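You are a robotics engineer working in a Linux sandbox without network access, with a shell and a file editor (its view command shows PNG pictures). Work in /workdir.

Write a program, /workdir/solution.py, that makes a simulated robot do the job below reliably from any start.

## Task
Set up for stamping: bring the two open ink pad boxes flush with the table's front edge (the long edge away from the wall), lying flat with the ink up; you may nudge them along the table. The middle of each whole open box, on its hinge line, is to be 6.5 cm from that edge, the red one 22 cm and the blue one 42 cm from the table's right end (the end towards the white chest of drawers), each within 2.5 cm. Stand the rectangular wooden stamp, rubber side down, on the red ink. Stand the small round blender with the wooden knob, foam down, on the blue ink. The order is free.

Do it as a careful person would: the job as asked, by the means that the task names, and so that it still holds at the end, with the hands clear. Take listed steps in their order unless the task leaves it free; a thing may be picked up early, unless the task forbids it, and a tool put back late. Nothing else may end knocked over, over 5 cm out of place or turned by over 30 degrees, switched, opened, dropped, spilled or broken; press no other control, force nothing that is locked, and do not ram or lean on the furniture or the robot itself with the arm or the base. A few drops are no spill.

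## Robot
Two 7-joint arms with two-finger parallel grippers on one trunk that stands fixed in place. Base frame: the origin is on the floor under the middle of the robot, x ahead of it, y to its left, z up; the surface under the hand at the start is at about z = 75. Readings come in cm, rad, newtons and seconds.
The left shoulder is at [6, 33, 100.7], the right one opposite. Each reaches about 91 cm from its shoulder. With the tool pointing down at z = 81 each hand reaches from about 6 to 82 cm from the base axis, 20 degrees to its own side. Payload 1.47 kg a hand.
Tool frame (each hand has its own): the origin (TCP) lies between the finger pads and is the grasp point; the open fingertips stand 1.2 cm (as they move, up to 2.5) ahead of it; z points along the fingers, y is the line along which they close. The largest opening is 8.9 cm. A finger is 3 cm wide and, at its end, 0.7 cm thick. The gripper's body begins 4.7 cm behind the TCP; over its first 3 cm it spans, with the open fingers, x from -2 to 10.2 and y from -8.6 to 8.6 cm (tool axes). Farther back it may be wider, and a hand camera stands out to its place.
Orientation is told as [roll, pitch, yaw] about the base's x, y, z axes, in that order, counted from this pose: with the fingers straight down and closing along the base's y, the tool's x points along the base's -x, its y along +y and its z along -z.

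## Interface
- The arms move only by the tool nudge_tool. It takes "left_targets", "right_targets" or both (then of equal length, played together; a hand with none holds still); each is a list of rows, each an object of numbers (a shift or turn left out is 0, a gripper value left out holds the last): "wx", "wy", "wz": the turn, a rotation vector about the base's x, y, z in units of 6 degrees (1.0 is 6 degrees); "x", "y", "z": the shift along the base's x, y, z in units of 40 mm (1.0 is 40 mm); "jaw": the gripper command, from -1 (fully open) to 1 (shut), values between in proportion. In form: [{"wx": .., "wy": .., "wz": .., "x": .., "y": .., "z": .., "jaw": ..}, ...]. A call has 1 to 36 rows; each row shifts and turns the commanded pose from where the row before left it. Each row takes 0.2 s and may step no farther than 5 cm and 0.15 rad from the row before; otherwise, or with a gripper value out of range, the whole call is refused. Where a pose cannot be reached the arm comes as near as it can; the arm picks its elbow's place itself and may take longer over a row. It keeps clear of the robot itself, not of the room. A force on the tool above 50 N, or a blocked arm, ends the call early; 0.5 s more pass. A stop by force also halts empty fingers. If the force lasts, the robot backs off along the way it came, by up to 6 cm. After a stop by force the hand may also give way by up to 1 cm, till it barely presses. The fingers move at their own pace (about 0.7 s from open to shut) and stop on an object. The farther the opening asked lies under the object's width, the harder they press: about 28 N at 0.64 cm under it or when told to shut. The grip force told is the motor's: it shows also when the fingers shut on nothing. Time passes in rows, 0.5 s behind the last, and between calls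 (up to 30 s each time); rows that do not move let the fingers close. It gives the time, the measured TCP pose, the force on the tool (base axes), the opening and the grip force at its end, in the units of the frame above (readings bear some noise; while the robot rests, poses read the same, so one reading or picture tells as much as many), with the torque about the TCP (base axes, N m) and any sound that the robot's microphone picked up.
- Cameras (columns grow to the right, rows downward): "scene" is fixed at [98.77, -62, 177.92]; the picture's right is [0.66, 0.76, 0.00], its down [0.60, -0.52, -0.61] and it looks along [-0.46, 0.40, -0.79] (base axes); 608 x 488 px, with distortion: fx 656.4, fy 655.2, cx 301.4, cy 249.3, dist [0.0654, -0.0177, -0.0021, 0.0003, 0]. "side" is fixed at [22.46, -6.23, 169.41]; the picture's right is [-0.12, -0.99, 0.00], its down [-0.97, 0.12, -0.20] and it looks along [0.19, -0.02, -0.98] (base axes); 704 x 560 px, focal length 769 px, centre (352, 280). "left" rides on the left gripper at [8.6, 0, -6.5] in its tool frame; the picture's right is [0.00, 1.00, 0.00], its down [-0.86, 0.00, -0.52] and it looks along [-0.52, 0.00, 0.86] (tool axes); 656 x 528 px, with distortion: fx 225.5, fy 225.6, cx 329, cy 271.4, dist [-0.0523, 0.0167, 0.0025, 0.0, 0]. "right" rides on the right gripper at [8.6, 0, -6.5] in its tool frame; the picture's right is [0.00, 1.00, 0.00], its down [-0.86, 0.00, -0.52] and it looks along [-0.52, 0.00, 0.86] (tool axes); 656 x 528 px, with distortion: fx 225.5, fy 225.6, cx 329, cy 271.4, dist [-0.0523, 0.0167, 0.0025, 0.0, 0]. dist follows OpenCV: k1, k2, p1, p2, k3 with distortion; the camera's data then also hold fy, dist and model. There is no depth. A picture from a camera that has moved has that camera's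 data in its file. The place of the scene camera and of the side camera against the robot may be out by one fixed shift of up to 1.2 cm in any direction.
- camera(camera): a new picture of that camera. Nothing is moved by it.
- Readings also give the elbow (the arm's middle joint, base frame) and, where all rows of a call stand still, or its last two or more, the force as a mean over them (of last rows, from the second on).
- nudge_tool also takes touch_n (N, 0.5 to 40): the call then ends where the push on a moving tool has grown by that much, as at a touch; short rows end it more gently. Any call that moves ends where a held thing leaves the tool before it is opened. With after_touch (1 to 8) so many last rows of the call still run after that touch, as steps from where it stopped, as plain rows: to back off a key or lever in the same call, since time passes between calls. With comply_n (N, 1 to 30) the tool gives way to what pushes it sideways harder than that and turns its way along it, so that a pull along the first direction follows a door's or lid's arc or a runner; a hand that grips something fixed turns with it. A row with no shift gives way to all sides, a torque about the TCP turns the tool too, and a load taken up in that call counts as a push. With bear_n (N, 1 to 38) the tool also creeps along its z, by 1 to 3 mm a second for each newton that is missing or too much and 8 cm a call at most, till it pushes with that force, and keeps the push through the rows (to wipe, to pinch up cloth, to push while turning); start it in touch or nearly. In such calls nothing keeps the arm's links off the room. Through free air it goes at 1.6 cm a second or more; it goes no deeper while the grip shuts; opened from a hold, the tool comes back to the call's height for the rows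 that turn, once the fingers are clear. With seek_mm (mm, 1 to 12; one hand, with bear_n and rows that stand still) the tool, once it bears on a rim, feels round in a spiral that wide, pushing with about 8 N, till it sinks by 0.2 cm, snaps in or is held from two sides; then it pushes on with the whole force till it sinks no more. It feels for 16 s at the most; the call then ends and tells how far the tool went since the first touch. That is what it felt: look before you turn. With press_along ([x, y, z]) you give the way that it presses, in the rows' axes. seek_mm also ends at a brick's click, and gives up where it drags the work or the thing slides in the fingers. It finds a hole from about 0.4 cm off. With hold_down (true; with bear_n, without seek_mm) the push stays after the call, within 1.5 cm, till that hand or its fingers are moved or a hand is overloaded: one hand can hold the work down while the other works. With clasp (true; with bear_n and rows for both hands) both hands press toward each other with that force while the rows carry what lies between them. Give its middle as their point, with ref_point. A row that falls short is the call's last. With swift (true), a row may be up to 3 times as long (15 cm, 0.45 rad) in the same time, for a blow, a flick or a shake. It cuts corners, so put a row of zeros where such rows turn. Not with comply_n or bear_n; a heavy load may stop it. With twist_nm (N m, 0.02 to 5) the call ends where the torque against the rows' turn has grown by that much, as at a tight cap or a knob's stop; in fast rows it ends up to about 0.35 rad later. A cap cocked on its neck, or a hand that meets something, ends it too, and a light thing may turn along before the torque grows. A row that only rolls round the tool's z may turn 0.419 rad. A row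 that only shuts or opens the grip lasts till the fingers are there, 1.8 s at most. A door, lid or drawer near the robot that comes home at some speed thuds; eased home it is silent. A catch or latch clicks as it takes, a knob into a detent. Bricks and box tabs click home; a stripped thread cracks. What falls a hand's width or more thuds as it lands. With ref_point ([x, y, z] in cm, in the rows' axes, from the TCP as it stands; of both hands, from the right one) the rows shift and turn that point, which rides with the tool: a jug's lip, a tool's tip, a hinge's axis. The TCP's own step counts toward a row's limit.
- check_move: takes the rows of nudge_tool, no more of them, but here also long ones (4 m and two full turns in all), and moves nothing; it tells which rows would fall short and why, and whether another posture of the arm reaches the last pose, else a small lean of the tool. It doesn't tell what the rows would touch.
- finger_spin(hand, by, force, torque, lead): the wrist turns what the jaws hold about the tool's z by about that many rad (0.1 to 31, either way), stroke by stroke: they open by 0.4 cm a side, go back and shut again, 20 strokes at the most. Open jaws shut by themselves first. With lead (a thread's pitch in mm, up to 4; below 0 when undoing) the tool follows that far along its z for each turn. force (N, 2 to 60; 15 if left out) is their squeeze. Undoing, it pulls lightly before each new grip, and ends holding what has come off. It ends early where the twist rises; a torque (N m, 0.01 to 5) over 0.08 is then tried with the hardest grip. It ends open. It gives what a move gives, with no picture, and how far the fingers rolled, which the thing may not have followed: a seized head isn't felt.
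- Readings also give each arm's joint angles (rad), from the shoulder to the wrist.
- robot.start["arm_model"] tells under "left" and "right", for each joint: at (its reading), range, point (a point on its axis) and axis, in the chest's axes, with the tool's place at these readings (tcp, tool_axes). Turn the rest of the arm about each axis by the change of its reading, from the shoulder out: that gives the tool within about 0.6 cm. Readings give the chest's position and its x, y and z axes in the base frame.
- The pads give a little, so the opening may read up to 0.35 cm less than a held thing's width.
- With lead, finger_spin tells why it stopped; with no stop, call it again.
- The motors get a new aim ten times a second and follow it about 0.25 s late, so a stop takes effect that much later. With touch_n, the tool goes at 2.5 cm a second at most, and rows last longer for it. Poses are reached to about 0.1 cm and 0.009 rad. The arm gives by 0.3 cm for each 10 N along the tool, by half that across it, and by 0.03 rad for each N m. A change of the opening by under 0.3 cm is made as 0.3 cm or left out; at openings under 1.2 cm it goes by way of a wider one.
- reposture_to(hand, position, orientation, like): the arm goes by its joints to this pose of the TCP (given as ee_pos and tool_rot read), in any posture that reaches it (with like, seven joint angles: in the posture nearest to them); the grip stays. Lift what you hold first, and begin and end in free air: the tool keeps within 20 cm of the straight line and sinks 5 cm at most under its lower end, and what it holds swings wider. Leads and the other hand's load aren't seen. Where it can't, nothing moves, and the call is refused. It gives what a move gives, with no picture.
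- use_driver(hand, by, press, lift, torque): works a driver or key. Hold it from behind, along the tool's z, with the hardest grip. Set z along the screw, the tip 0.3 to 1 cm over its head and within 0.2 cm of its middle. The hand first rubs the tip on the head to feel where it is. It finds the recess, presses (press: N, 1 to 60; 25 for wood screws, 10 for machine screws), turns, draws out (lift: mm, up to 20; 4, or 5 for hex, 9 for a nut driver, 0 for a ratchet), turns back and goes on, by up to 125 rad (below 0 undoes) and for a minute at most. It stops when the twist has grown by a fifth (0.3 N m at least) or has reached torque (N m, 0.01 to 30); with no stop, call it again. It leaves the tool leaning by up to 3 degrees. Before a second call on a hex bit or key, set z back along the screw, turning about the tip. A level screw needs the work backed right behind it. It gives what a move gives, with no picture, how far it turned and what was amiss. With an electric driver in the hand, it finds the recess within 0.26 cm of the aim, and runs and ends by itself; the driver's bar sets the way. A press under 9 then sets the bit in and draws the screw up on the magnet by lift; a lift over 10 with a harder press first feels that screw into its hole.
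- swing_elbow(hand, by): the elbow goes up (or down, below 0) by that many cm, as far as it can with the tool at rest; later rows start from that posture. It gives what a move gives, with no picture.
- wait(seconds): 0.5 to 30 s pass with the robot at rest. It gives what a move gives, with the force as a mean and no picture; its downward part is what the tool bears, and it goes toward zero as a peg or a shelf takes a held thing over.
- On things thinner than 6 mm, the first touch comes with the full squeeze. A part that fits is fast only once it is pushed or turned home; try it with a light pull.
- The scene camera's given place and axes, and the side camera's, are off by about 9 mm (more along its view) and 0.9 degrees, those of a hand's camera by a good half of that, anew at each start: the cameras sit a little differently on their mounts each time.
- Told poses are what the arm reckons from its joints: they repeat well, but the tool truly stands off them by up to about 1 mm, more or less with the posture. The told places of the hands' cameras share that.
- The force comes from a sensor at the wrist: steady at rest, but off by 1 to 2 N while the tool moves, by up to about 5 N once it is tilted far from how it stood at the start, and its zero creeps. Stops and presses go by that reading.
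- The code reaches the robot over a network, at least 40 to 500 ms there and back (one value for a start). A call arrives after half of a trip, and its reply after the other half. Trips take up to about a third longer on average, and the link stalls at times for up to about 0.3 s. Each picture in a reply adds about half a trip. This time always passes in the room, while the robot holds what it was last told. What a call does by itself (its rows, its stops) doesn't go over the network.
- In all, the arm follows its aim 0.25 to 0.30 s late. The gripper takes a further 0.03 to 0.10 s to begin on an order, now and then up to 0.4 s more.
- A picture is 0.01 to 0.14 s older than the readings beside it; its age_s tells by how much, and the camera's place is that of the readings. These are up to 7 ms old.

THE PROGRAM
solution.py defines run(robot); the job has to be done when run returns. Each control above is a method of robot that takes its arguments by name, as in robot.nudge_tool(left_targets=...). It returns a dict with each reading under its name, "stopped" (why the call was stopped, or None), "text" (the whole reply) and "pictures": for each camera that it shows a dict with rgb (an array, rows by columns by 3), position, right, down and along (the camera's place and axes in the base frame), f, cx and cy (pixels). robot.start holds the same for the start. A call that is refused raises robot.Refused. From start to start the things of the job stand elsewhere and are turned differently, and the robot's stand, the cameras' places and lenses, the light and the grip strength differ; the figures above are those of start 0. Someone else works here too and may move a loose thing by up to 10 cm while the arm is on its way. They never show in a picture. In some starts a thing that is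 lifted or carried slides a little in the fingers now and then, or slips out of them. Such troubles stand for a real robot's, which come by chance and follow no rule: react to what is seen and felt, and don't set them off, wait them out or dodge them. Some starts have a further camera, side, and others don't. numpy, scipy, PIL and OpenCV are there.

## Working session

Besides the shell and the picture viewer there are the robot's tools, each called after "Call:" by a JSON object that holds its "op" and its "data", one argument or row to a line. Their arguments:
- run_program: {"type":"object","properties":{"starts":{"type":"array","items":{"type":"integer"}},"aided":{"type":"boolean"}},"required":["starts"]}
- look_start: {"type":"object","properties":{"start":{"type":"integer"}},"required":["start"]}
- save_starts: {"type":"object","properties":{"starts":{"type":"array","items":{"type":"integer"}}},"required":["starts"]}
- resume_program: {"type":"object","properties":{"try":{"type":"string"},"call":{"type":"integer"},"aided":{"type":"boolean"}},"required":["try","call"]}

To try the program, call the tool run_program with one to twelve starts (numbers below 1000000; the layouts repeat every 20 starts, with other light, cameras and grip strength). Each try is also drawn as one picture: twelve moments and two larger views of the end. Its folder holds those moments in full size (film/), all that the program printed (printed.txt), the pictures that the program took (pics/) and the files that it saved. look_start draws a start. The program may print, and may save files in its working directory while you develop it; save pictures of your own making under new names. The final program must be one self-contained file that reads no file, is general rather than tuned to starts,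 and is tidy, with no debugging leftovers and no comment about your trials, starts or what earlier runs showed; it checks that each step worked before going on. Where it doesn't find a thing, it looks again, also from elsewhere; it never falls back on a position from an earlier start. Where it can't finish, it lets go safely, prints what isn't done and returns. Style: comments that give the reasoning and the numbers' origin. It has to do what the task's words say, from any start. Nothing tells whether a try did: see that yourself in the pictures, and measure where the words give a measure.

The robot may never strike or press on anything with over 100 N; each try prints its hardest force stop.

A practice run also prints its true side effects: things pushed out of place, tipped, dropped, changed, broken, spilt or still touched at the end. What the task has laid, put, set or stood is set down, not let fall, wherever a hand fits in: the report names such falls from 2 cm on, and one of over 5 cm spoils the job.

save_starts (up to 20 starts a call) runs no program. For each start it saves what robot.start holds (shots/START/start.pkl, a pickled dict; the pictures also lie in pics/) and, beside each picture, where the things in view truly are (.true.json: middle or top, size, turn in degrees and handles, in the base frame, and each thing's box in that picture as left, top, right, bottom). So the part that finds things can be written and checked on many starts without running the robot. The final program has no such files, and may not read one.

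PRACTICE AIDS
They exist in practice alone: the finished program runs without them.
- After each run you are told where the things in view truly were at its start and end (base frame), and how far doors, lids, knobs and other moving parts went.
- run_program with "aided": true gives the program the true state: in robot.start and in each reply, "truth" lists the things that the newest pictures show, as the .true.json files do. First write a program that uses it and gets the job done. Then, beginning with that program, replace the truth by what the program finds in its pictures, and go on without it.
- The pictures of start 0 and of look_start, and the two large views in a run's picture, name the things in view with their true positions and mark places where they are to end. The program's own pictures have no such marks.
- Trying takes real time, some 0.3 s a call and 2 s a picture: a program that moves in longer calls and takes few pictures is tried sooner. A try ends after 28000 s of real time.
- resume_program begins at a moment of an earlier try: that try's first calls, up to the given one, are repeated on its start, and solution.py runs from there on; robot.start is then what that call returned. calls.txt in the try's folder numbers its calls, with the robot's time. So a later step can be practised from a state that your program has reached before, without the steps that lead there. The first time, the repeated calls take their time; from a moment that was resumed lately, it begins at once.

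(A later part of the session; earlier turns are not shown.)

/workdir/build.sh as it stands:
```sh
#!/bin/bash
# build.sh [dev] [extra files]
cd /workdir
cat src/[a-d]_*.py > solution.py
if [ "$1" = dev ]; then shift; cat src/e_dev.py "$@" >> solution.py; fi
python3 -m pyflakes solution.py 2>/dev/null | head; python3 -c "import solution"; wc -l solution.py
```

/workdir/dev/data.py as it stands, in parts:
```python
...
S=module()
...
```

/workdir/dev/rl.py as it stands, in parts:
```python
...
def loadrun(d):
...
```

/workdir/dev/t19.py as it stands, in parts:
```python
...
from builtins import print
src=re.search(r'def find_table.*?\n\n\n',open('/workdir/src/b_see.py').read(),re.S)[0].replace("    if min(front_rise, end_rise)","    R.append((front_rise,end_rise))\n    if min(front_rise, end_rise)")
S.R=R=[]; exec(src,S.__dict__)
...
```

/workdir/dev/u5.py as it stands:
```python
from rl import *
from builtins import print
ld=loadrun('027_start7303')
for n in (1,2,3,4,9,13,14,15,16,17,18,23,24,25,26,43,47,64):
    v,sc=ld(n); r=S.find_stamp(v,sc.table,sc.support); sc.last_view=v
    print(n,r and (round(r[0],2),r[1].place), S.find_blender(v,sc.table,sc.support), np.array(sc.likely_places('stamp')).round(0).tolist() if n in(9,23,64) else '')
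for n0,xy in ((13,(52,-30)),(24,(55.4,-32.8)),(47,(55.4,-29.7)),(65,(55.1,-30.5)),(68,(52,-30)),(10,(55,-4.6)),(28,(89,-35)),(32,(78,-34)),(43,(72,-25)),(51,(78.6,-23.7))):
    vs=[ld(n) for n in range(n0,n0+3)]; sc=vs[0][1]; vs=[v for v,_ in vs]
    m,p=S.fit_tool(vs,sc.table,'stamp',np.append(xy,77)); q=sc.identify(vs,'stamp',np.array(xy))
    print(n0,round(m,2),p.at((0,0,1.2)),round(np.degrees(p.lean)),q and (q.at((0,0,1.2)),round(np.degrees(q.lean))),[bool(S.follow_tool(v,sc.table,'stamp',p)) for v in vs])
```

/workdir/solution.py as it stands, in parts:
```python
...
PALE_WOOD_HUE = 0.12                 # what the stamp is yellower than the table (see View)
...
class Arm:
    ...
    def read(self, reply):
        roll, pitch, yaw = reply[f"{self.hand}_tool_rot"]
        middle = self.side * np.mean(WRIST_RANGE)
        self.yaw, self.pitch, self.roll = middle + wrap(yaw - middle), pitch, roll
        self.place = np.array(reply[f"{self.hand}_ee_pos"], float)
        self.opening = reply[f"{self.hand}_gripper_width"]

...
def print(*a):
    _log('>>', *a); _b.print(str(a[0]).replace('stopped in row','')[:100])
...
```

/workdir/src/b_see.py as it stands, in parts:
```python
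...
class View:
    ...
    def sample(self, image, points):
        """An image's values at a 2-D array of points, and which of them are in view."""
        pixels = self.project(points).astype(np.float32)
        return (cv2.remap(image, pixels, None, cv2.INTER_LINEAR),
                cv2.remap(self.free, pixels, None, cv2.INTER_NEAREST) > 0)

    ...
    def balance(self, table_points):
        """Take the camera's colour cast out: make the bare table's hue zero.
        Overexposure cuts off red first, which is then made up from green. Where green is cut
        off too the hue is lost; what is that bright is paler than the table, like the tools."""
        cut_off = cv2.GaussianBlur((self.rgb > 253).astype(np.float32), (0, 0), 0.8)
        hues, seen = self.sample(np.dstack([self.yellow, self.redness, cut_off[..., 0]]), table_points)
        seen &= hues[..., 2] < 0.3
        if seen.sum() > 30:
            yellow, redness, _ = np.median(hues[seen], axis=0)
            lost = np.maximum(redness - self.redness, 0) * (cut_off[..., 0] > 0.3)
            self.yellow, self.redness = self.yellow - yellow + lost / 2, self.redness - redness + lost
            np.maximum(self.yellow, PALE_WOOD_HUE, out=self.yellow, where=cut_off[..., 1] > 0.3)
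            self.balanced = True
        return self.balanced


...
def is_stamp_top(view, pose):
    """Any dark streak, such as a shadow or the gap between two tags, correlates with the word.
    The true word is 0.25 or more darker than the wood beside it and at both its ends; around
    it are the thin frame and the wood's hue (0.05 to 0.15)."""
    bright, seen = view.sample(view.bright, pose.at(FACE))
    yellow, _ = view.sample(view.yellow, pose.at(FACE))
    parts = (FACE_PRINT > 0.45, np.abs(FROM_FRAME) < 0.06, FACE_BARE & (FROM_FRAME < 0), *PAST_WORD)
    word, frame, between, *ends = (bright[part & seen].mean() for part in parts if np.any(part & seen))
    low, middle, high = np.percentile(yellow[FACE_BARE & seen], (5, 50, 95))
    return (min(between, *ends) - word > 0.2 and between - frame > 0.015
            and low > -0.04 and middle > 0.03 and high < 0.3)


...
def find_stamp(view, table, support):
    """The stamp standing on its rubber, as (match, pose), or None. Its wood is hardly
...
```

```bash
cd /workdir && python3 - <<'E'
p='src/b_see.py'; s=open(p).read()
def rep(a,b):
    global s
    assert a in s,a; s=s.replace(a,b)
rep('''        Overexposure cuts off red first, which is then made up from green. Where green is cut
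        off too the hue is lost; what is that bright is paler than the table, like the tools."""
        cut_off = cv2.GaussianBlur((self.rgb > 253).astype(np.float32), (0, 0), 0.8)
        hues, seen = self.sample(np.dstack([self.yellow, self.redness, cut_off[..., 0]]), table_points)
        seen &= hues[..., 2] < 0.3
        if seen.sum() > 30:
            yellow, redness, _ = np.median(hues[seen], axis=0)
            lost = np.maximum(redness - self.redness, 0) * (cut_off[..., 0] > 0.3)
            self.yellow, self.redness = self.yellow - yellow + lost / 2, self.redness - redness + lost
            np.maximum(self.yellow, PALE_WOOD_HUE, out=self.yellow, where=cut_off[..., 1] > 0.3)
''','''        Overexposure cuts off red first, which is then made up from green. Where green is cut
        off too, the hue is lost; it is taken for pale wood, which outshines the table."""
        cut_off = cv2.GaussianBlur((self.rgb > 253).astype(np.float32), (0, 0), 0.8) > 0.3
        red_cut, green_cut, _ = np.moveaxis(cut_off, 2, 0)
        hues, seen = self.sample(np.dstack([self.yellow, self.redness, red_cut]), table_points)
        seen &= hues[..., 2] < 0.5
        if seen.sum() > 30:
            yellow, redness, _ = np.median(hues[seen], axis=0)
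            lost = np.maximum(redness - self.redness, 0) * red_cut
            self.yellow = self.yellow - yellow + lost / 2
            self.redness = self.redness - redness + lost
            np.maximum(self.yellow, PALE_WOOD_HUE, out=self.yellow, where=green_cut)
''')
rep('''    The true word is 0.25 or more darker than the wood beside it and at both its ends; around
    it are the thin frame and the wood's hue (0.05 to 0.15)."""''','''    The true word is darker, by 0.25 or more, than the wood beside it and past both its ends;
    around it are the thin frame and the wood's hue (0.05 to 0.15)."""''')
open(p,'w').write(s)
E
./build.sh && awk '{ if (length($0)>m) m=length($0) } END {print "longest line", m}' solution.py && grep -nE 'import os|environ|LAST|open\(|pickle|dbg' solution.py; cd dev && python3 u5.py | cut -c1-110 | sed -n '1,3p;19,24p'; python3 - <<'E'
from rl import *
v,sc=loadrun('036_start7303')(19); print(v.yellow.dtype,v.redness.dtype,S.find_stamp(v,sc.table,sc.support)[0])
E
rm -rf /workdir/src_bak_036; cp -r /workdir/src /workdir/src_bak_036
```

```text
1661 solution.py
longest line 108
1 (0.84, array([ 55.51, -35.5 ,  75.  ])) None 
2 (0.88, array([ 55.51, -35.54,  75.  ])) None 
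3 (0.86, array([ 55.48, -35.67,  75.  ])) (0.9271031618118286, Pose(place=array([53.55, 18.39, 75.  ]), axes=a
47 None None 
64 None None [[55.0, -31.0], [48.0, -28.0]]
13 0.75 [ 55.73 -35.4   75.86] 128 (array([ 55.55, -35.59,  76.2 ]), 0) [True, True, True]
24 0.97 [ 55.49 -32.57  76.61] 87 (array([ 55.49, -32.57,  76.61]), 87) [True, True, True]
47 0.94 [ 55.43 -32.62  76.44] 86 (array([ 55.43, -32.62,  76.44]), 86) [True, False, True]
65 0.99 [ 55.53 -32.58  76.55] 90 (array([ 55.53, -32.58,  76.55]), 90) [True, True, True]
float32 float32 0.8766967868605362
```

Call:
{"op": "run_program", "data": {
  "starts": [51210,51211,51212,51213,51214,51215,51216,51217,51218,51219]
}}

```text
start 51210: the program ran to its end; ended at 233 s after 153 calls; force stops 0; side effects: none; picture: runs/037_start51210/film.png
truly, at the start (base frame, cm): ink pad middle [63.4, 14.6, 75.8], turned -90.0 degrees; right end of the table top [60.0, -5.0, 75.0], turned -90.0 degrees; ink pad middle [64.7, -14.0, 75.8], turned -90.0 degrees; wooden block stamp middle [66.8, -29.3, 76.2], turned -166.0 degrees; ink red top [61.1, -14.0, 76.4], turned -90.0 degrees; foam ink blender middle [49.3, 24.8, 78.0], turned -32.0 degrees; ink blue top [59.8, 14.6, 76.4], turned -90.0 degrees
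truly, at the end (base frame, cm): ink pad middle [54.1, 4.5, 75.8], turned -90.0 degrees; right end of the table top [60.0, -5.0, 75.0], turned -90.0 degrees; ink pad middle [54.2, -16.0, 75.8], turned -90.0 degrees; wooden block stamp middle [50.6, -15.9, 77.6], turned -90.0 degrees; ink red top [50.6, -16.0, 76.4], turned -90.0 degrees; foam ink blender middle [50.4, 4.5, 79.4], turned -31.0 degrees; ink blue top [50.5, 4.5, 76.4], turned -90.0 degrees; tea-stained ribbon middle [74.9, 50.0, 75.1], its own corners [[74.5, 87.4, 75.2], [74.5, 12.8, 75.0], [75.8, 12.8, 75.2], [75.8, 87.3, 75.3]], 100% lying open
Done.

start 51211: the program ran to its end; ended at 216 s after 145 calls; force stops 0; side effects: none; picture: runs/037_start51211/film.png
truly, at the start (base frame, cm): ink pad middle [54.1, -2.0, 75.8], turned -90.0 degrees; right end of the table top [50.0, -10.0, 75.0], turned -90.0 degrees; ink pad middle [54.4, -24.5, 75.8], turned -90.0 degrees; wooden block stamp middle [49.2, -39.7, 76.2], turned 93.0 degrees; ink red top [50.8, -24.5, 76.4], turned -90.0 degrees; foam ink blender middle [46.0, 14.5, 78.0], turned 56.0 degrees; ink blue top [50.5, -2.0, 76.4], turned -90.0 degrees; bone folder middle [74.0, 2.5, 75.3], turned -6.0 degrees; kraft gift tag middle [71.0, -5.5, 75.0], turned -90.0 degrees; punched card dot middle [68.8, -38.4, 75.0], turned 70.0 degrees; punched card dot middle [69.8, -35.0, 75.0], turned -50.0 degrees
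truly, at the end (base frame, cm): ink pad middle [44.1, -1.0, 75.8], turned -91.0 degrees; right end of the table top [50.0, -10.0, 75.0], turned -90.0 degrees; ink pad middle [44.1, -20.8, 75.8], turned -90.0 degrees; wooden block stamp middle [40.6, -20.6, 77.6], turned 90.0 degrees; ink red top [40.5, -20.8, 76.4], turned -90.0 degrees; foam ink blender middle [40.4, -1.0, 79.4], turned 56.0 degrees; ink blue top [40.5, -0.9, 76.4], turned -91.0 degrees; tea-stained ribbon middle [64.9, 45.0, 75.1], its own corners [[64.5, 82.4, 75.2], [64.5, 7.8, 75.0], [65.8, 7.8, 75.2], [65.8, 82.3, 75.3]], 100% lying open; punched card dot middle [65.0, -34.0, 75.0], turned 110.0 degrees; punched card dot middle [68.8, -38.4, 75.0], turned 70.0 degrees; punched card dot middle [67.5, -32.5, 75.0], turned -90.0 degrees; punched card dot middle [69.8, -35.0, 75.0], turned -50.0 degrees; punched card dot middle [70.4, -30.8, 75.0], turned 30.0 degrees
Done.

start 51212: the program ran to its end; ended at 249 s after 153 calls; force stops 0; side effects: none; picture: runs/037_start51212/film.png
truly, at the start (base frame, cm): ink pad middle [62.6, -1.0, 75.8], turned -90.0 degrees; right end of the table top [55.0, -5.0, 75.0], turned -90.0 degrees; ink pad middle [57.6, -19.2, 75.8], turned -90.0 degrees; wooden block stamp middle [61.4, -33.2, 76.2], turned 108.0 degrees; ink red top [54.0, -19.2, 76.4], turned -90.0 degrees; foam ink blender middle [54.5, 20.6, 78.0], turned 118.0 degrees; ink blue top [59.0, -1.0, 76.4], turned -90.0 degrees; bone folder middle [79.0, 7.5, 75.3], turned -6.0 degrees; kraft gift tag middle [76.0, -0.5, 75.0], turned -90.0 degrees
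truly, at the end (base frame, cm): ink pad middle [49.1, 3.6, 75.8], turned -90.0 degrees; right end of the table top [55.0, -5.0, 75.0], turned -90.0 degrees; ink pad middle [49.0, -16.0, 75.8], turned -90.0 degrees; wooden block stamp middle [45.5, -15.8, 77.6], turned 90.0 degrees; ink red top [45.4, -16.0, 76.4], turned -90.0 degrees; foam ink blender middle [45.5, 3.7, 79.4], turned 118.0 degrees; ink blue top [45.5, 3.6, 76.4], turned -90.0 degrees; tea-stained ribbon middle [69.9, 50.0, 75.1], its own corners [[69.5, 87.4, 75.2], [69.5, 12.8, 75.0], [70.8, 12.8, 75.2], [70.8, 87.3, 75.3]], 100% lying open; punched card dot middle [70.0, -29.0, 75.0], turned 110.0 degrees; punched card dot middle [71.2, -31.2, 75.0], turned -10.0 degrees; punched card dot middle [73.8, -33.4, 75.0], turned 70.0 degrees; punched card dot middle [72.5, -27.5, 75.0], turned -90.0 degrees
Done.

start 51213: the program ran to its end; ended at 223 s after 137 calls; force stops 0; side effects: none; picture: runs/037_start51213/film.png
truly, at the start (base frame, cm): ink pad middle [59.8, 10.3, 75.8], turned -90.0 degrees; right end of the table top [55.0, 0.0, 75.0], turned -90.0 degrees; ink pad middle [62.2, -11.0, 75.8], turned -90.0 degrees; wooden block stamp middle [55.2, -22.7, 76.2], turned -126.0 degrees; ink red top [58.6, -11.0, 76.4], turned -90.0 degrees; foam ink blender middle [51.7, 23.0, 78.0], turned -9.0 degrees; ink blue top [56.2, 10.3, 76.4], turned -90.0 degrees; white gift tag middle [76.0, -13.5, 75.0], turned -90.0 degrees; cream gift tag middle [76.0, -4.5, 75.0], turned -90.0 degrees
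truly, at the end (base frame, cm): ink pad middle [48.9, 9.0, 75.8], turned -90.0 degrees; right end of the table top [55.0, 0.0, 75.0], turned -90.0 degrees; ink pad middle [48.9, -11.0, 75.8], turned -90.0 degrees; wooden block stamp middle [45.3, -10.8, 77.6], turned -90.0 degrees; ink red top [45.3, -11.0, 76.4], turned -90.0 degrees; foam ink blender middle [45.3, 9.0, 79.4], turned -9.0 degrees; ink blue top [45.3, 9.0, 76.4], turned -90.0 degrees; tea-stained ribbon middle [69.9, 55.0, 75.1], its own corners [[69.5, 92.4, 75.2], [69.5, 17.8, 75.0], [70.8, 17.8, 75.2], [70.8, 92.3, 75.3]], 100% lying open; punched card dot middle [71.2, -26.2, 75.0], turned -10.0 degrees; punched card dot middle [70.0, -24.0, 75.0], turned 110.0 degrees
Done.

start 51214: the program ran to its end; ended at 250 s after 148 calls; force stops 0; side effects: none; picture: runs/037_start51214/film.png
truly, at the start (base frame, cm): ink pad middle [60.7, 2.4, 75.8], turned -90.0 degrees; right end of the table top [55.0, -5.0, 75.0], turned -90.0 degrees; ink pad middle [61.4, -10.6, 75.8], turned -90.0 degrees; wooden block stamp middle [61.0, -20.6, 76.2], turned -24.0 degrees; ink red top [57.8, -10.6, 76.4], turned -90.0 degrees; foam ink blender middle [54.5, 24.3, 78.0], turned -61.0 degrees; ink blue top [57.1, 2.4, 76.4], turned -90.0 degrees; punched card dot middle [70.0, -29.0, 75.0], turned 110.0 degrees; punched card dot middle [72.5, -27.5, 75.0], turned -90.0 degrees; punched card dot middle [71.2, -31.2, 75.0], turned -10.0 degrees; white gift tag middle [76.0, -18.5, 75.0], turned -90.0 degrees; punched card dot middle [75.4, -25.8, 75.0], turned 30.0 degrees; punched card dot middle [74.8, -30.0, 75.0], turned -50.0 degrees; cream gift tag middle [76.0, -9.5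, 75.0], turned -90.0 degrees; punched card dot middle [73.8, -33.4, 75.0], turned 70.0 degrees
truly, at the end (base frame, cm): ink pad middle [49.1, 4.1, 75.8], turned -90.0 degrees; right end of the table top [55.0, -5.0, 75.0], turned -90.0 degrees; ink pad middle [48.9, -16.1, 75.8], turned -90.0 degrees; wooden block stamp middle [45.5, -16.1, 77.6], turned -90.0 degrees; ink red top [45.3, -16.1, 76.4], turned -90.0 degrees; foam ink blender middle [45.5, 4.1, 79.4], turned -61.0 degrees; ink blue top [45.5, 4.1, 76.4], turned -90.0 degrees; tea-stained ribbon middle [69.9, 50.0, 75.1], its own corners [[69.5, 87.4, 75.2], [69.5, 12.8, 75.0], [70.8, 12.8, 75.2], [70.8, 87.3, 75.3]], 100% lying open; punched card dot middle [70.0, -29.0, 75.0], turned 110.0 degrees; punched card dot middle [71.2, -31.2, 75.0], turned -10.0 degrees; punched card dot middle [73.8, -33.4, 75.0], turned 70.0 degrees; punched card dot middle [72.5, -27.5, 75.0], turned -90.0 degrees
Done.

start 51215: the program ran to its end; ended at 218 s after 139 calls; force stops 0; side effects: none; picture: runs/037_start51215/film.png
truly, at the start (base frame, cm): ink pad middle [55.6, 4.3, 75.8], turned -90.0 degrees; right end of the table top [50.0, -5.0, 75.0], turned -90.0 degrees; ink pad middle [53.4, -10.3, 75.8], turned -90.0 degrees; wooden block stamp middle [50.2, -28.9, 76.2], turned 147.0 degrees; ink red top [49.8, -10.3, 76.4], turned -90.0 degrees; foam ink blender middle [42.6, 17.6, 78.0], turned -105.0 degrees; ink blue top [52.0, 4.3, 76.4], turned -90.0 degrees; punched card dot middle [65.0, -29.0, 75.0], turned 110.0 degrees; punched card dot middle [66.2, -31.2, 75.0], turned -10.0 degrees; punched card dot middle [67.5, -27.5, 75.0], turned -90.0 degrees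; bone folder middle [74.0, 7.5, 75.3], turned -6.0 degrees; punched card dot middle [69.8, -30.0, 75.0], turned -50.0 degrees; punched card dot middle [68.8, -33.4, 75.0], turned 70.0 degrees; white gift tag middle [71.0, -18.5, 75.0], turned -90.0 degrees; kraft gift tag middle [71.0, -0.5, 75.0], turned -90.0 degrees; cream gift tag middle [71.0, -9.5, 75.0], turned -90.0 degrees
truly, at the end (base frame, cm): ink pad middle [44.2, 4.0, 75.8], turned -90.0 degrees; right end of the table top [50.0, -5.0, 75.0], turned -90.0 degrees; ink pad middle [43.8, -16.1, 75.8], turned -90.0 degrees; wooden block stamp middle [40.3, -16.0, 77.6], turned 90.0 degrees; ink red top [40.2, -16.2, 76.4], turned -90.0 degrees; foam ink blender middle [40.6, 4.0, 79.4], turned -104.0 degrees; ink blue top [40.6, 4.0, 76.4], turned -90.0 degrees; tea-stained ribbon middle [64.9, 50.0, 75.1], its own corners [[64.5, 87.4, 75.2], [64.5, 12.8, 75.0], [65.8, 12.8, 75.2], [65.8, 87.3, 75.3]], 100% lying open; punched card dot middle [65.0, -29.0, 75.0], turned 110.0 degrees; punched card dot middle [66.2, -31.2, 75.0], turned -10.0 degrees; punched card dot middle [68.8, -33.4, 75.0], turned 70.0 degrees; punched card dot middle [67.5, -27.5, 75.0], turned -90.0 degrees; punched card dot middle [69.8, -30.0, 75.0], turned -50.0 degrees; punched card dot middle [70.4, -25.8, 75.0], turned 30.0 degrees
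Done.

start 51216: the program ran to its end; ended at 219 s after 143 calls; force stops 0; side effects: none; picture: runs/037_start51216/film.png
truly, at the start (base frame, cm): ink pad middle [53.5, -0.1, 75.8], turned -90.0 degrees; right end of the table top [50.0, -10.0, 75.0], turned -90.0 degrees; ink pad middle [54.0, -16.3, 75.8], turned -90.0 degrees; wooden block stamp middle [49.0, -35.0, 76.2], turned -37.0 degrees; ink red top [50.4, -16.3, 76.4], turned -90.0 degrees; foam ink blender middle [42.2, 19.2, 78.0], turned 38.0 degrees; ink blue top [49.9, -0.1, 76.4], turned -90.0 degrees; white gift tag middle [71.0, -23.5, 75.0], turned -90.0 degrees; cream gift tag middle [71.0, -14.5, 75.0], turned -90.0 degrees
truly, at the end (base frame, cm): ink pad middle [44.0, -1.2, 75.8], turned -90.0 degrees; right end of the table top [50.0, -10.0, 75.0], turned -90.0 degrees; ink pad middle [44.0, -21.1, 75.8], turned -90.0 degrees; wooden block stamp middle [40.4, -20.8, 77.6], turned -90.0 degrees; ink red top [40.4, -21.1, 76.4], turned -90.0 degrees; foam ink blender middle [40.4, -1.2, 79.4], turned 38.0 degrees; ink blue top [40.4, -1.1, 76.4], turned -90.0 degrees; tea-stained ribbon middle [64.9, 45.0, 75.1], its own corners [[64.5, 82.4, 75.2], [64.5, 7.8, 75.0], [65.8, 7.8, 75.2], [65.8, 82.3, 75.3]], 100% lying open; punched card dot middle [70.4, -30.8, 75.0], turned 30.0 degrees
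Done.

start 51217: the program ran to its end; ended at 297 s after 189 calls; force stops 0; side effects: none; picture: runs/037_start51217/film.png
truly, at the start (base frame, cm): ink pad middle [55.6, 4.6, 75.8], turned -90.0 degrees; right end of the table top [50.0, -5.0, 75.0], turned -90.0 degrees; ink pad middle [52.5, -14.2, 75.8], turned -90.0 degrees; wooden block stamp middle [52.9, -31.3, 76.2], turned 140.0 degrees; ink red top [48.9, -14.2, 76.4], turned -90.0 degrees; foam ink blender middle [61.3, 23.8, 78.0], turned -91.0 degrees; ink blue top [52.0, 4.6, 76.4], turned -90.0 degrees
truly, at the end (base frame, cm): ink pad middle [44.0, 3.8, 75.8], turned -91.0 degrees; right end of the table top [50.0, -5.0, 75.0], turned -90.0 degrees; ink pad middle [43.9, -16.1, 75.8], turned -90.0 degrees; wooden block stamp middle [40.2, -15.9, 77.6], turned 89.0 degrees; ink red top [40.3, -16.0, 76.4], turned -90.0 degrees; foam ink blender middle [40.4, 3.9, 79.4], turned -92.0 degrees; ink blue top [40.4, 3.9, 76.4], turned -91.0 degrees; tea-stained ribbon middle [64.9, 50.0, 75.1], its own corners [[64.5, 87.4, 75.2], [64.5, 12.8, 75.0], [65.8, 12.8, 75.2], [65.8, 87.3, 75.3]], 100% lying open; punched card dot middle [65.0, -29.0, 75.0], turned 110.0 degrees; punched card dot middle [66.2, -31.2, 75.0], turned -10.0 degrees; punched card dot middle [67.5, -27.5, 75.0], turned -90.0 degrees; punched card dot middle [69.8, -30.0, 75.0], turned -50.0 degrees; punched card dot middle [70.4, -25.8, 75.0], turned 30.0 degrees
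Trying again: the stamp has moved.
Done.

start 51218: the program ran to its end; ended at 240 s after 157 calls; force stops 0; side effects: none; picture: runs/037_start51218/film.png
truly, at the start (base frame, cm): ink pad middle [60.9, 2.6, 75.8], turned -90.0 degrees; right end of the table top [55.0, -5.0, 75.0], turned -90.0 degrees; ink pad middle [59.0, -12.3, 75.8], turned -90.0 degrees; wooden block stamp middle [58.1, -29.9, 76.2], turned -125.0 degrees; ink red top [55.4, -12.3, 76.4], turned -90.0 degrees; foam ink blender middle [64.4, 22.9, 78.0], turned -157.0 degrees; ink blue top [57.3, 2.6, 76.4], turned -90.0 degrees
truly, at the end (base frame, cm): ink pad middle [49.2, 4.2, 75.8], turned -90.0 degrees; right end of the table top [55.0, -5.0, 75.0], turned -90.0 degrees; ink pad middle [49.2, -16.0, 75.8], turned -90.0 degrees; wooden block stamp middle [45.8, -16.0, 77.6], turned -90.0 degrees; ink red top [45.6, -16.0, 76.4], turned -90.0 degrees; foam ink blender middle [45.7, 4.4, 79.4], turned -156.0 degrees; ink blue top [45.6, 4.2, 76.4], turned -90.0 degrees; tea-stained ribbon middle [69.9, 50.0, 75.1], its own corners [[69.5, 87.4, 75.2], [69.5, 12.8, 75.0], [70.8, 12.8, 75.2], [70.8, 87.3, 75.3]], 100% lying open; punched card dot middle [70.0, -29.0, 75.0], turned 110.0 degrees; punched card dot middle [71.2, -31.2, 75.0], turned -10.0 degrees; punched card dot middle [72.5, -27.5, 75.0], turned -90.0 degrees
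Done.

start 51219: the program ran to its end; ended at 274 s after 154 calls; force stops 0; side effects: none; picture: runs/037_start51219/film.png
truly, at the start (base frame, cm): ink pad middle [59.3, 11.9, 75.8], turned -90.0 degrees; right end of the table top [55.0, 0.0, 75.0], turned -90.0 degrees; ink pad middle [60.7, -9.6, 75.8], turned -90.0 degrees; wooden block stamp middle [61.8, -28.2, 76.2], turned -126.0 degrees; ink red top [57.1, -9.6, 76.4], turned -90.0 degrees; foam ink blender middle [58.1, 23.5, 78.0], turned -158.0 degrees; ink blue top [55.7, 11.9, 76.4], turned -90.0 degrees; punched card dot middle [72.5, -22.5, 75.0], turned -90.0 degrees; punched card dot middle [71.2, -26.2, 75.0], turned -10.0 degrees; kraft gift tag middle [76.0, 4.5, 75.0], turned -90.0 degrees; bone folder middle [79.0, 12.5, 75.3], turned -6.0 degrees; white gift tag middle [76.0, -13.5, 75.0], turned -90.0 degrees; punched card dot middle [74.8, -25.0, 75.0], turned -50.0 degrees; punched card dot middle [73.8, -28.4, 75.0], turned 70.0 degrees; cream gift tag middle [76.0, -4.5, 75.0], turned -90.0 degrees
truly, at the end (base frame, cm): ink pad middle [49.2, 9.0, 75.8], turned -90.0 degrees; right end of the table top [55.0, 0.0, 75.0], turned -90.0 degrees; ink pad middle [48.9, -10.8, 75.8], turned -90.0 degrees; wooden block stamp middle [45.5, -11.0, 77.6], turned -90.0 degrees; ink red top [45.3, -10.8, 76.4], turned -90.0 degrees; foam ink blender middle [45.7, 9.0, 79.4], turned -159.0 degrees; ink blue top [45.6, 9.0, 76.4], turned -90.0 degrees; tea-stained ribbon middle [69.9, 55.0, 75.1], its own corners [[69.5, 92.4, 75.2], [69.5, 17.8, 75.0], [70.8, 17.8, 75.2], [70.8, 92.3, 75.3]], 100% lying open; punched card dot middle [71.2, -26.2, 75.0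], turned -10.0 degrees; punched card dot middle [70.0, -24.0, 75.0], turned 110.0 degrees
Done.
```

Call:
{"op": "run_program", "data": {
  "starts": [62400,62401,62402,62403,62404,62405,62406,62407,62408,62409]
}}

```text
start 62400: the program ran to its end; ended at 334 s after 198 calls; force stops 0; side effects: none; picture: runs/038_start62400/film.png
truly, at the start (base frame, cm): ink pad middle [57.4, -1.6, 75.8], turned -90.0 degrees; right end of the table top [50.0, -10.0, 75.0], turned -90.0 degrees; ink pad middle [55.0, -19.3, 75.8], turned -90.0 degrees; wooden block stamp middle [58.2, -37.9, 76.2], turned 84.0 degrees; ink red top [51.4, -19.3, 76.4], turned -90.0 degrees; foam ink blender middle [38.7, 12.0, 78.0], turned 127.0 degrees; ink blue top [53.8, -1.6, 76.4], turned -90.0 degrees; white gift tag middle [71.0, -23.5, 75.0], turned -90.0 degrees
truly, at the end (base frame, cm): ink pad middle [44.1, -1.4, 75.8], turned -90.0 degrees; right end of the table top [50.0, -10.0, 75.0], turned -90.0 degrees; ink pad middle [44.0, -20.9, 75.8], turned -90.0 degrees; wooden block stamp middle [40.4, -20.6, 77.6], turned 90.0 degrees; ink red top [40.4, -20.9, 76.4], turned -90.0 degrees; foam ink blender middle [40.6, -1.4, 79.4], turned 135.0 degrees; ink blue top [40.5, -1.4, 76.4], turned -90.0 degrees; tea-stained ribbon middle [64.9, 45.0, 75.1], its own corners [[64.4, 82.4, 75.2], [64.5, 7.8, 75.0], [65.8, 7.8, 75.2], [65.8, 82.4, 75.3]], 100% lying open; punched card dot middle [67.5, -32.5, 75.0], turned -90.0 degrees; punched card dot middle [70.4, -30.8, 75.0], turned 30.0 degrees
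Trying again: the blender has moved.
Trying again: the blender has slid in the fingers.
Done.

start 62401: the program ran to its end; ended at 294 s after 145 calls; force stops 0; side effects: none; picture: runs/038_start62401/film.png
truly, at the start (base frame, cm): ink pad middle [57.1, -1.2, 75.8], turned -90.0 degrees; right end of the table top [50.0, -10.0, 75.0], turned -90.0 degrees; ink pad middle [55.0, -16.8, 75.8], turned -90.0 degrees; wooden block stamp middle [52.3, -36.5, 76.2], turned 34.0 degrees; ink red top [51.4, -16.8, 76.4], turned -90.0 degrees; foam ink blender middle [45.6, 16.0, 78.0], turned 66.0 degrees; ink blue top [53.5, -1.2, 76.4], turned -90.0 degrees; white gift tag middle [71.0, -23.5, 75.0], turned -90.0 degrees; cream gift tag middle [71.0, -14.5, 75.0], turned -90.0 degrees; bone folder middle [74.0, 2.5, 75.3], turned -6.0 degrees; kraft gift tag middle [71.0, -5.5, 75.0], turned -90.0 degrees
truly, at the end (base frame, cm): ink pad middle [44.1, -1.0, 75.8], turned -90.0 degrees; right end of the table top [50.0, -10.0, 75.0], turned -90.0 degrees; ink pad middle [43.7, -21.0, 75.8], turned -90.0 degrees; wooden block stamp middle [40.2, -21.0, 77.6], turned 90.0 degrees; ink red top [40.1, -21.0, 76.4], turned -90.0 degrees; foam ink blender middle [40.6, -0.8, 79.4], turned 66.0 degrees; ink blue top [40.5, -0.9, 76.4], turned -90.0 degrees; tea-stained ribbon middle [64.9, 45.0, 75.1], its own corners [[64.5, 82.4, 75.2], [64.5, 7.8, 75.0], [65.8, 7.8, 75.2], [65.8, 82.3, 75.3]], 100% lying open; punched card dot middle [65.0, -34.0, 75.0], turned 110.0 degrees; punched card dot middle [67.5, -32.5, 75.0], turned -90.0 degrees; punched card dot middle [70.4, -30.8, 75.0], turned 30.0 degrees; white gift tag middle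 [71.0, -23.5, 75.0], turned -90.0 degrees
Done.

start 62402: the program ran to its end; ended at 262 s after 147 calls; force stops 0; side effects: none; picture: runs/038_start62402/film.png
truly, at the start (base frame, cm): ink pad middle [59.3, 0.0, 75.8], turned -90.0 degrees; right end of the table top [55.0, -10.0, 75.0], turned -90.0 degrees; ink pad middle [60.0, -15.0, 75.8], turned -90.0 degrees; wooden block stamp middle [63.1, -25.1, 76.2], turned 80.0 degrees; ink red top [56.4, -15.0, 76.4], turned -90.0 degrees; foam ink blender middle [45.4, 20.1, 78.0], turned -43.0 degrees; ink blue top [55.7, 0.0, 76.4], turned -90.0 degrees; bone folder middle [79.0, 2.5, 75.3], turned -6.0 degrees
truly, at the end (base frame, cm): ink pad middle [49.1, -1.6, 75.8], turned -90.0 degrees; right end of the table top [55.0, -10.0, 75.0], turned -90.0 degrees; ink pad middle [49.3, -21.0, 75.8], turned -90.0 degrees; wooden block stamp middle [45.9, -20.9, 77.6], turned 90.0 degrees; ink red top [45.7, -21.0, 76.4], turned -90.0 degrees; foam ink blender middle [45.6, -1.5, 79.4], turned -43.0 degrees; ink blue top [45.5, -1.5, 76.4], turned -90.0 degrees; tea-stained ribbon middle [69.9, 45.0, 75.1], its own corners [[69.5, 82.4, 75.2], [69.5, 7.8, 75.0], [70.8, 7.8, 75.2], [70.8, 82.3, 75.3]], 100% lying open; punched card dot middle [72.5, -32.5, 75.0], turned -90.0 degrees; punched card dot middle [73.8, -38.4, 75.0], turned 70.0 degrees; punched card dot middle [74.8, -35.0, 75.0], turned -50.0 degrees
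Done.

start 62403: the program ran to its end; ended at 274 s after 148 calls; force stops 0; side effects: none; picture: runs/038_start62403/film.png
truly, at the start (base frame, cm): ink pad middle [58.7, 5.8, 75.8], turned -90.0 degrees; right end of the table top [55.0, -5.0, 75.0], turned -90.0 degrees; ink pad middle [60.8, -13.3, 75.8], turned -90.0 degrees; wooden block stamp middle [55.5, -35.6, 76.2], turned -106.0 degrees; ink red top [57.2, -13.3, 76.4], turned -90.0 degrees; foam ink blender middle [53.5, 18.4, 78.0], turned 4.0 degrees; ink blue top [55.1, 5.8, 76.4], turned -90.0 degrees; bone folder middle [79.0, 7.5, 75.3], turned -6.0 degrees; kraft gift tag middle [76.0, -0.5, 75.0], turned -90.0 degrees
truly, at the end (base frame, cm): ink pad middle [49.1, 4.2, 75.8], turned -90.0 degrees; right end of the table top [55.0, -5.0, 75.0], turned -90.0 degrees; ink pad middle [48.9, -16.1, 75.8], turned -90.0 degrees; wooden block stamp middle [45.3, -15.9, 77.6], turned -90.0 degrees; ink red top [45.3, -16.1, 76.4], turned -90.0 degrees; foam ink blender middle [45.5, 4.2, 79.4], turned 4.0 degrees; ink blue top [45.5, 4.2, 76.4], turned -90.0 degrees; tea-stained ribbon middle [69.9, 50.0, 75.1], its own corners [[69.5, 87.4, 75.2], [69.5, 12.8, 75.0], [70.8, 12.8, 75.2], [70.8, 87.3, 75.3]], 100% lying open; punched card dot middle [70.0, -29.0, 75.0], turned 110.0 degrees; punched card dot middle [71.2, -31.2, 75.0], turned -10.0 degrees; punched card dot middle [73.8, -33.4, 75.0], turned 70.0 degrees; punched card dot middle [72.5, -27.5, 75.0], turned -90.0 degrees
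Done.

start 62404: the program ran to its end; ended at 296 s after 161 calls; force stops 0; side effects: none; picture: runs/038_start62404/film.png
truly, at the start (base frame, cm): ink pad middle [67.8, -0.9, 75.8], turned -90.0 degrees; right end of the table top [60.0, -10.0, 75.0], turned -90.0 degrees; ink pad middle [65.4, -19.9, 75.8], turned -90.0 degrees; wooden block stamp middle [60.7, -31.9, 76.2], turned 17.0 degrees; ink red top [61.8, -19.9, 76.4], turned -90.0 degrees; foam ink blender middle [55.3, 13.8, 78.0], turned 177.0 degrees; ink blue top [64.2, -0.9, 76.4], turned -90.0 degrees; white gift tag middle [81.0, -23.5, 75.0], turned -90.0 degrees; cream gift tag middle [81.0, -14.5, 75.0], turned -90.0 degrees
truly, at the end (base frame, cm): ink pad middle [54.2, -0.9, 75.8], turned -90.0 degrees; right end of the table top [60.0, -10.0, 75.0], turned -90.0 degrees; ink pad middle [54.2, -21.0, 75.8], turned -90.0 degrees; wooden block stamp middle [50.6, -21.0, 77.6], turned 90.0 degrees; ink red top [50.6, -21.0, 76.4], turned -90.0 degrees; foam ink blender middle [50.7, -0.7, 79.4], turned 177.0 degrees; ink blue top [50.6, -0.9, 76.4], turned -90.0 degrees; tea-stained ribbon middle [74.9, 45.0, 75.1], its own corners [[74.4, 82.4, 75.2], [74.5, 7.8, 75.0], [75.8, 7.8, 75.2], [75.8, 82.4, 75.3]], 100% lying open; punched card dot middle [75.0, -34.0, 75.0], turned 110.0 degrees
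Trying again: the stamp has slid in the fingers.
Done.

start 62405: the program ran to its end; ended at 243 s after 152 calls; force stops 0; side effects: none; picture: runs/038_start62405/film.png
truly, at the start (base frame, cm): ink pad middle [59.7, 7.9, 75.8], turned -90.0 degrees; right end of the table top [55.0, -5.0, 75.0], turned -90.0 degrees; ink pad middle [60.2, -12.5, 75.8], turned -90.0 degrees; wooden block stamp middle [55.0, -27.3, 76.2], turned 89.0 degrees; ink red top [56.6, -12.5, 76.4], turned -90.0 degrees; foam ink blender middle [54.5, 17.3, 78.0], turned -159.0 degrees; ink blue top [56.1, 7.9, 76.4], turned -90.0 degrees; bone folder middle [79.0, 7.5, 75.3], turned -6.0 degrees; kraft gift tag middle [76.0, -0.5, 75.0], turned -90.0 degrees
truly, at the end (base frame, cm): ink pad middle [49.0, 3.6, 75.8], turned -90.0 degrees; right end of the table top [55.0, -5.0, 75.0], turned -90.0 degrees; ink pad middle [48.8, -15.9, 75.8], turned -90.0 degrees; wooden block stamp middle [45.1, -15.6, 77.6], turned 90.0 degrees; ink red top [45.2, -15.9, 76.4], turned -90.0 degrees; foam ink blender middle [45.4, 3.6, 79.4], turned -160.0 degrees; ink blue top [45.4, 3.7, 76.4], turned -90.0 degrees; tea-stained ribbon middle [69.9, 50.0, 75.1], its own corners [[69.5, 87.4, 75.2], [69.5, 12.8, 75.0], [70.8, 12.8, 75.2], [70.8, 87.3, 75.3]], 100% lying open; punched card dot middle [70.0, -29.0, 75.0], turned 110.0 degrees; punched card dot middle [71.2, -31.2, 75.0], turned -10.0 degrees; punched card dot middle [73.8, -33.4, 75.0], turned 70.0 degrees; punched card dot middle [72.5, -27.5, 75.0], turned -90.0 degrees
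Trying again: the red box has moved.
Done.

start 62406: the program ran to its end; ended at 271 s after 149 calls; force stops 0; side effects: none; picture: runs/038_start62406/film.png
truly, at the start (base frame, cm): ink pad middle [61.1, -2.3, 75.8], turned -90.0 degrees; right end of the table top [55.0, -10.0, 75.0], turned -90.0 degrees; ink pad middle [60.6, -20.2, 75.8], turned -90.0 degrees; wooden block stamp middle [60.9, -33.6, 76.2], turned -16.0 degrees; ink red top [57.0, -20.2, 76.4], turned -90.0 degrees; foam ink blender middle [56.3, 13.5, 78.0], turned 13.0 degrees; ink blue top [57.5, -2.3, 76.4], turned -90.0 degrees; white gift tag middle [76.0, -23.5, 75.0], turned -90.0 degrees; cream gift tag middle [76.0, -14.5, 75.0], turned -90.0 degrees; bone folder middle [79.0, 2.5, 75.3], turned -6.0 degrees; kraft gift tag middle [76.0, -5.5, 75.0], turned -90.0 degrees
truly, at the end (base frame, cm): ink pad middle [49.0, -1.1, 75.8], turned -90.0 degrees; right end of the table top [55.0, -10.0, 75.0], turned -90.0 degrees; ink pad middle [49.1, -21.0, 75.8], turned -90.0 degrees; wooden block stamp middle [45.5, -21.2, 77.6], turned -91.0 degrees; ink red top [45.5, -21.0, 76.4], turned -90.0 degrees; foam ink blender middle [45.4, -1.1, 79.4], turned 12.0 degrees; ink blue top [45.4, -1.1, 76.4], turned -90.0 degrees; tea-stained ribbon middle [69.9, 45.0, 75.1], its own corners [[69.5, 82.4, 75.2], [69.5, 7.8, 75.0], [70.8, 7.8, 75.2], [70.8, 82.3, 75.3]], 100% lying open; punched card dot middle [72.5, -32.5, 75.0], turned -90.0 degrees; punched card dot middle [74.8, -35.0, 75.0], turned -50.0 degrees
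Done.

start 62407: the program ran to its end; ended at 228 s after 163 calls; force stops 0; side effects: none; picture: runs/038_start62407/film.png
truly, at the start (base frame, cm): ink pad middle [53.3, 2.5, 75.8], turned -90.0 degrees; right end of the table top [50.0, -5.0, 75.0], turned -90.0 degrees; ink pad middle [53.4, -13.3, 75.8], turned -90.0 degrees; wooden block stamp middle [55.1, -25.2, 76.2], turned 24.0 degrees; ink red top [49.8, -13.3, 76.4], turned -90.0 degrees; foam ink blender middle [61.5, 19.0, 78.0], turned -2.0 degrees; ink blue top [49.7, 2.5, 76.4], turned -90.0 degrees; white gift tag middle [71.0, -18.5, 75.0], turned -90.0 degrees; cream gift tag middle [71.0, -9.5, 75.0], turned -90.0 degrees; kraft gift tag middle [71.0, -0.5, 75.0], turned -90.0 degrees
truly, at the end (base frame, cm): ink pad middle [44.3, 3.8, 75.8], turned -90.0 degrees; right end of the table top [50.0, -5.0, 75.0], turned -90.0 degrees; ink pad middle [44.1, -16.0, 75.8], turned -90.0 degrees; wooden block stamp middle [40.5, -15.7, 77.6], turned 89.0 degrees; ink red top [40.5, -16.0, 76.4], turned -90.0 degrees; foam ink blender middle [40.6, 3.7, 79.4], turned -2.0 degrees; ink blue top [40.7, 3.8, 76.4], turned -90.0 degrees; tea-stained ribbon middle [64.9, 50.0, 75.1], its own corners [[64.5, 87.4, 75.2], [64.5, 12.8, 75.0], [65.8, 12.8, 75.2], [65.8, 87.3, 75.3]], 100% lying open; punched card dot middle [65.0, -29.0, 75.0], turned 110.0 degrees; punched card dot middle [66.2, -31.2, 75.0], turned -10.0 degrees; punched card dot middle [68.8, -33.4, 75.0], turned 70.0 degrees; punched card dot middle [67.5, -27.5, 75.0], turned -90.0 degrees; punched card dot middle [69.8, -30.0, 75.0], turned -50.0 degrees; punched card dot middle [70.4, -25.8,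 75.0], turned 30.0 degrees
Done.

start 62408: the program ran to its end; ended at 270 s after 145 calls; force stops 0; side effects: none; picture: runs/038_start62408/film.png
truly, at the start (base frame, cm): ink pad middle [59.7, -0.5, 75.8], turned -90.0 degrees; right end of the table top [55.0, -10.0, 75.0], turned -90.0 degrees; ink pad middle [62.3, -18.9, 75.8], turned -90.0 degrees; wooden block stamp middle [63.1, -32.3, 76.2], turned -157.0 degrees; ink red top [58.7, -18.9, 76.4], turned -90.0 degrees; foam ink blender middle [47.2, 13.5, 78.0], turned -41.0 degrees; ink blue top [56.1, -0.5, 76.4], turned -90.0 degrees
truly, at the end (base frame, cm): ink pad middle [49.3, -1.0, 75.8], turned -90.0 degrees; right end of the table top [55.0, -10.0, 75.0], turned -90.0 degrees; ink pad middle [49.0, -20.9, 75.8], turned -90.0 degrees; wooden block stamp middle [45.4, -20.8, 77.6], turned -91.0 degrees; ink red top [45.4, -20.9, 76.4], turned -90.0 degrees; foam ink blender middle [45.5, -0.7, 79.4], turned -42.0 degrees; ink blue top [45.7, -1.0, 76.4], turned -90.0 degrees; tea-stained ribbon middle [69.9, 45.0, 75.1], its own corners [[69.5, 82.4, 75.2], [69.5, 7.8, 75.0], [70.8, 7.8, 75.2], [70.8, 82.3, 75.3]], 100% lying open; punched card dot middle [72.5, -32.5, 75.0], turned -90.0 degrees; punched card dot middle [74.8, -35.0, 75.0], turned -50.0 degrees
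Done.

start 62409: the program ran to its end; ended at 257 s after 145 calls; force stops 0; side effects: none; picture: runs/038_start62409/film.png
truly, at the start (base frame, cm): ink pad middle [60.2, 12.2, 75.8], turned -90.0 degrees; right end of the table top [55.0, -5.0, 75.0], turned -90.0 degrees; ink pad middle [56.5, -14.2, 75.8], turned -90.0 degrees; wooden block stamp middle [60.3, -26.1, 76.2], turned -46.0 degrees; ink red top [52.9, -14.2, 76.4], turned -90.0 degrees; foam ink blender middle [46.6, 21.2, 78.0], turned 167.0 degrees; ink blue top [56.6, 12.2, 76.4], turned -90.0 degrees
truly, at the end (base frame, cm): ink pad middle [49.1, 4.1, 75.8], turned -90.0 degrees; right end of the table top [55.0, -5.0, 75.0], turned -90.0 degrees; ink pad middle [49.0, -16.1, 75.8], turned -90.0 degrees; wooden block stamp middle [45.3, -16.0, 77.6], turned -91.0 degrees; ink red top [45.4, -16.1, 76.4], turned -90.0 degrees; foam ink blender middle [45.6, 4.0, 79.4], turned 167.0 degrees; ink blue top [45.5, 4.1, 76.4], turned -90.0 degrees; tea-stained ribbon middle [69.9, 50.0, 75.1], its own corners [[69.5, 87.4, 75.2], [69.5, 12.8, 75.0], [70.8, 12.8, 75.2], [70.8, 87.3, 75.3]], 100% lying open; punched card dot middle [70.0, -29.0, 75.0], turned 110.0 degrees; punched card dot middle [71.2, -31.2, 75.0], turned -10.0 degrees; punched card dot middle [73.8, -33.4, 75.0], turned 70.0 degrees; punched card dot middle [72.5, -27.5, 75.0], turned -90.0 degrees
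Done.
```

View /workdir/runs/037_start51217/film.png

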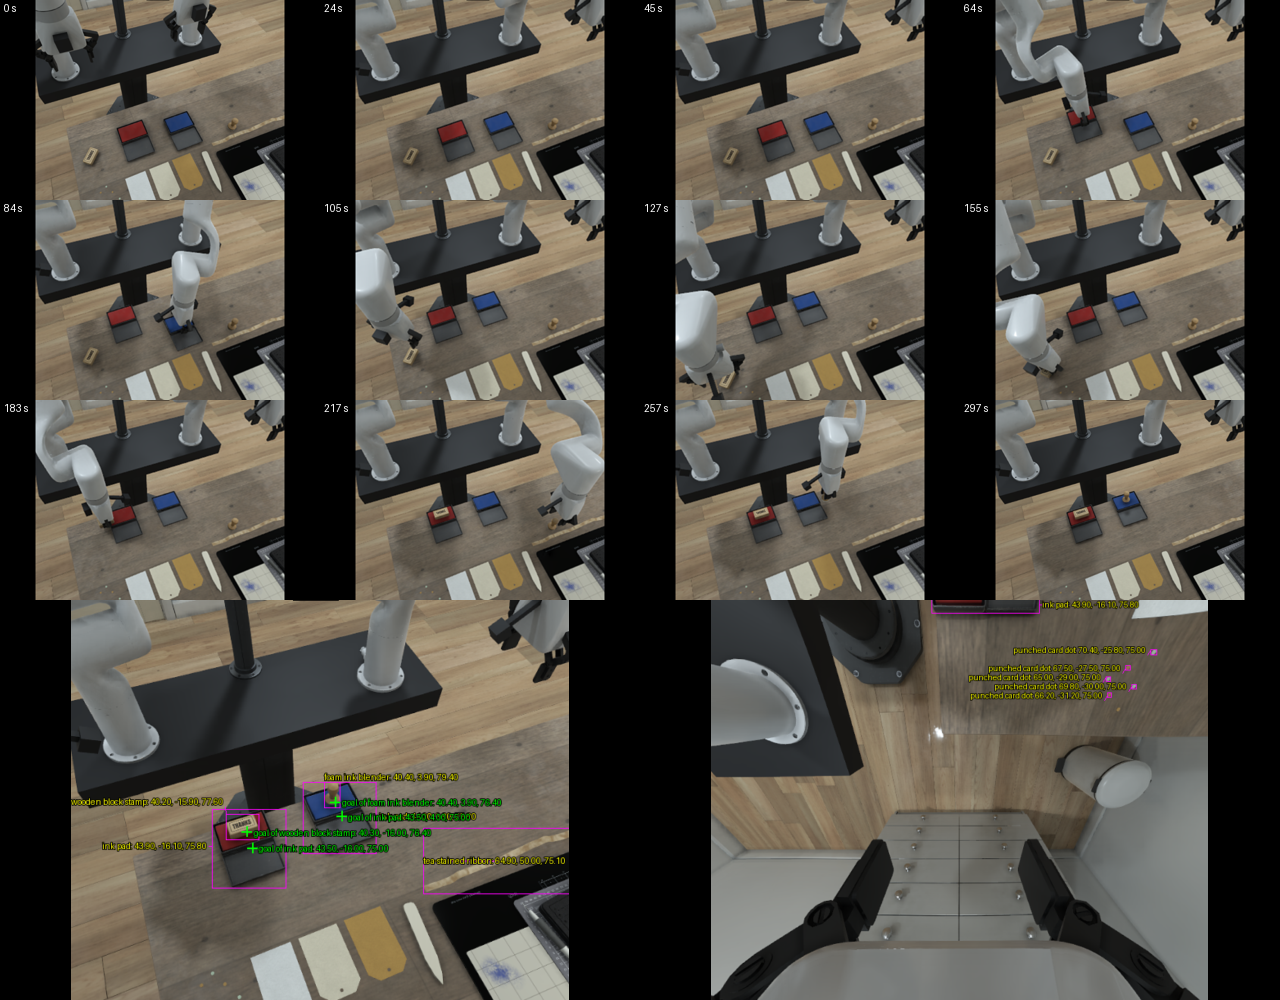

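```bash
cd /workdir && cat src_bak_036/[a-d]_*.py | cmp - solution.py && echo identical; grep -nE '^(import|from) ' solution.py; grep -ciE 'pickle|dbg|truth|\bopen\(|7303|trial' solution.py
```

```text
identical
12:from collections import Counter
13:from contextlib import suppress
14:from dataclasses import dataclass, replace
16:import cv2
17:import numpy as np
18:from scipy.optimize import least_squares
19:from scipy.spatial.transform import Rotation
0
```

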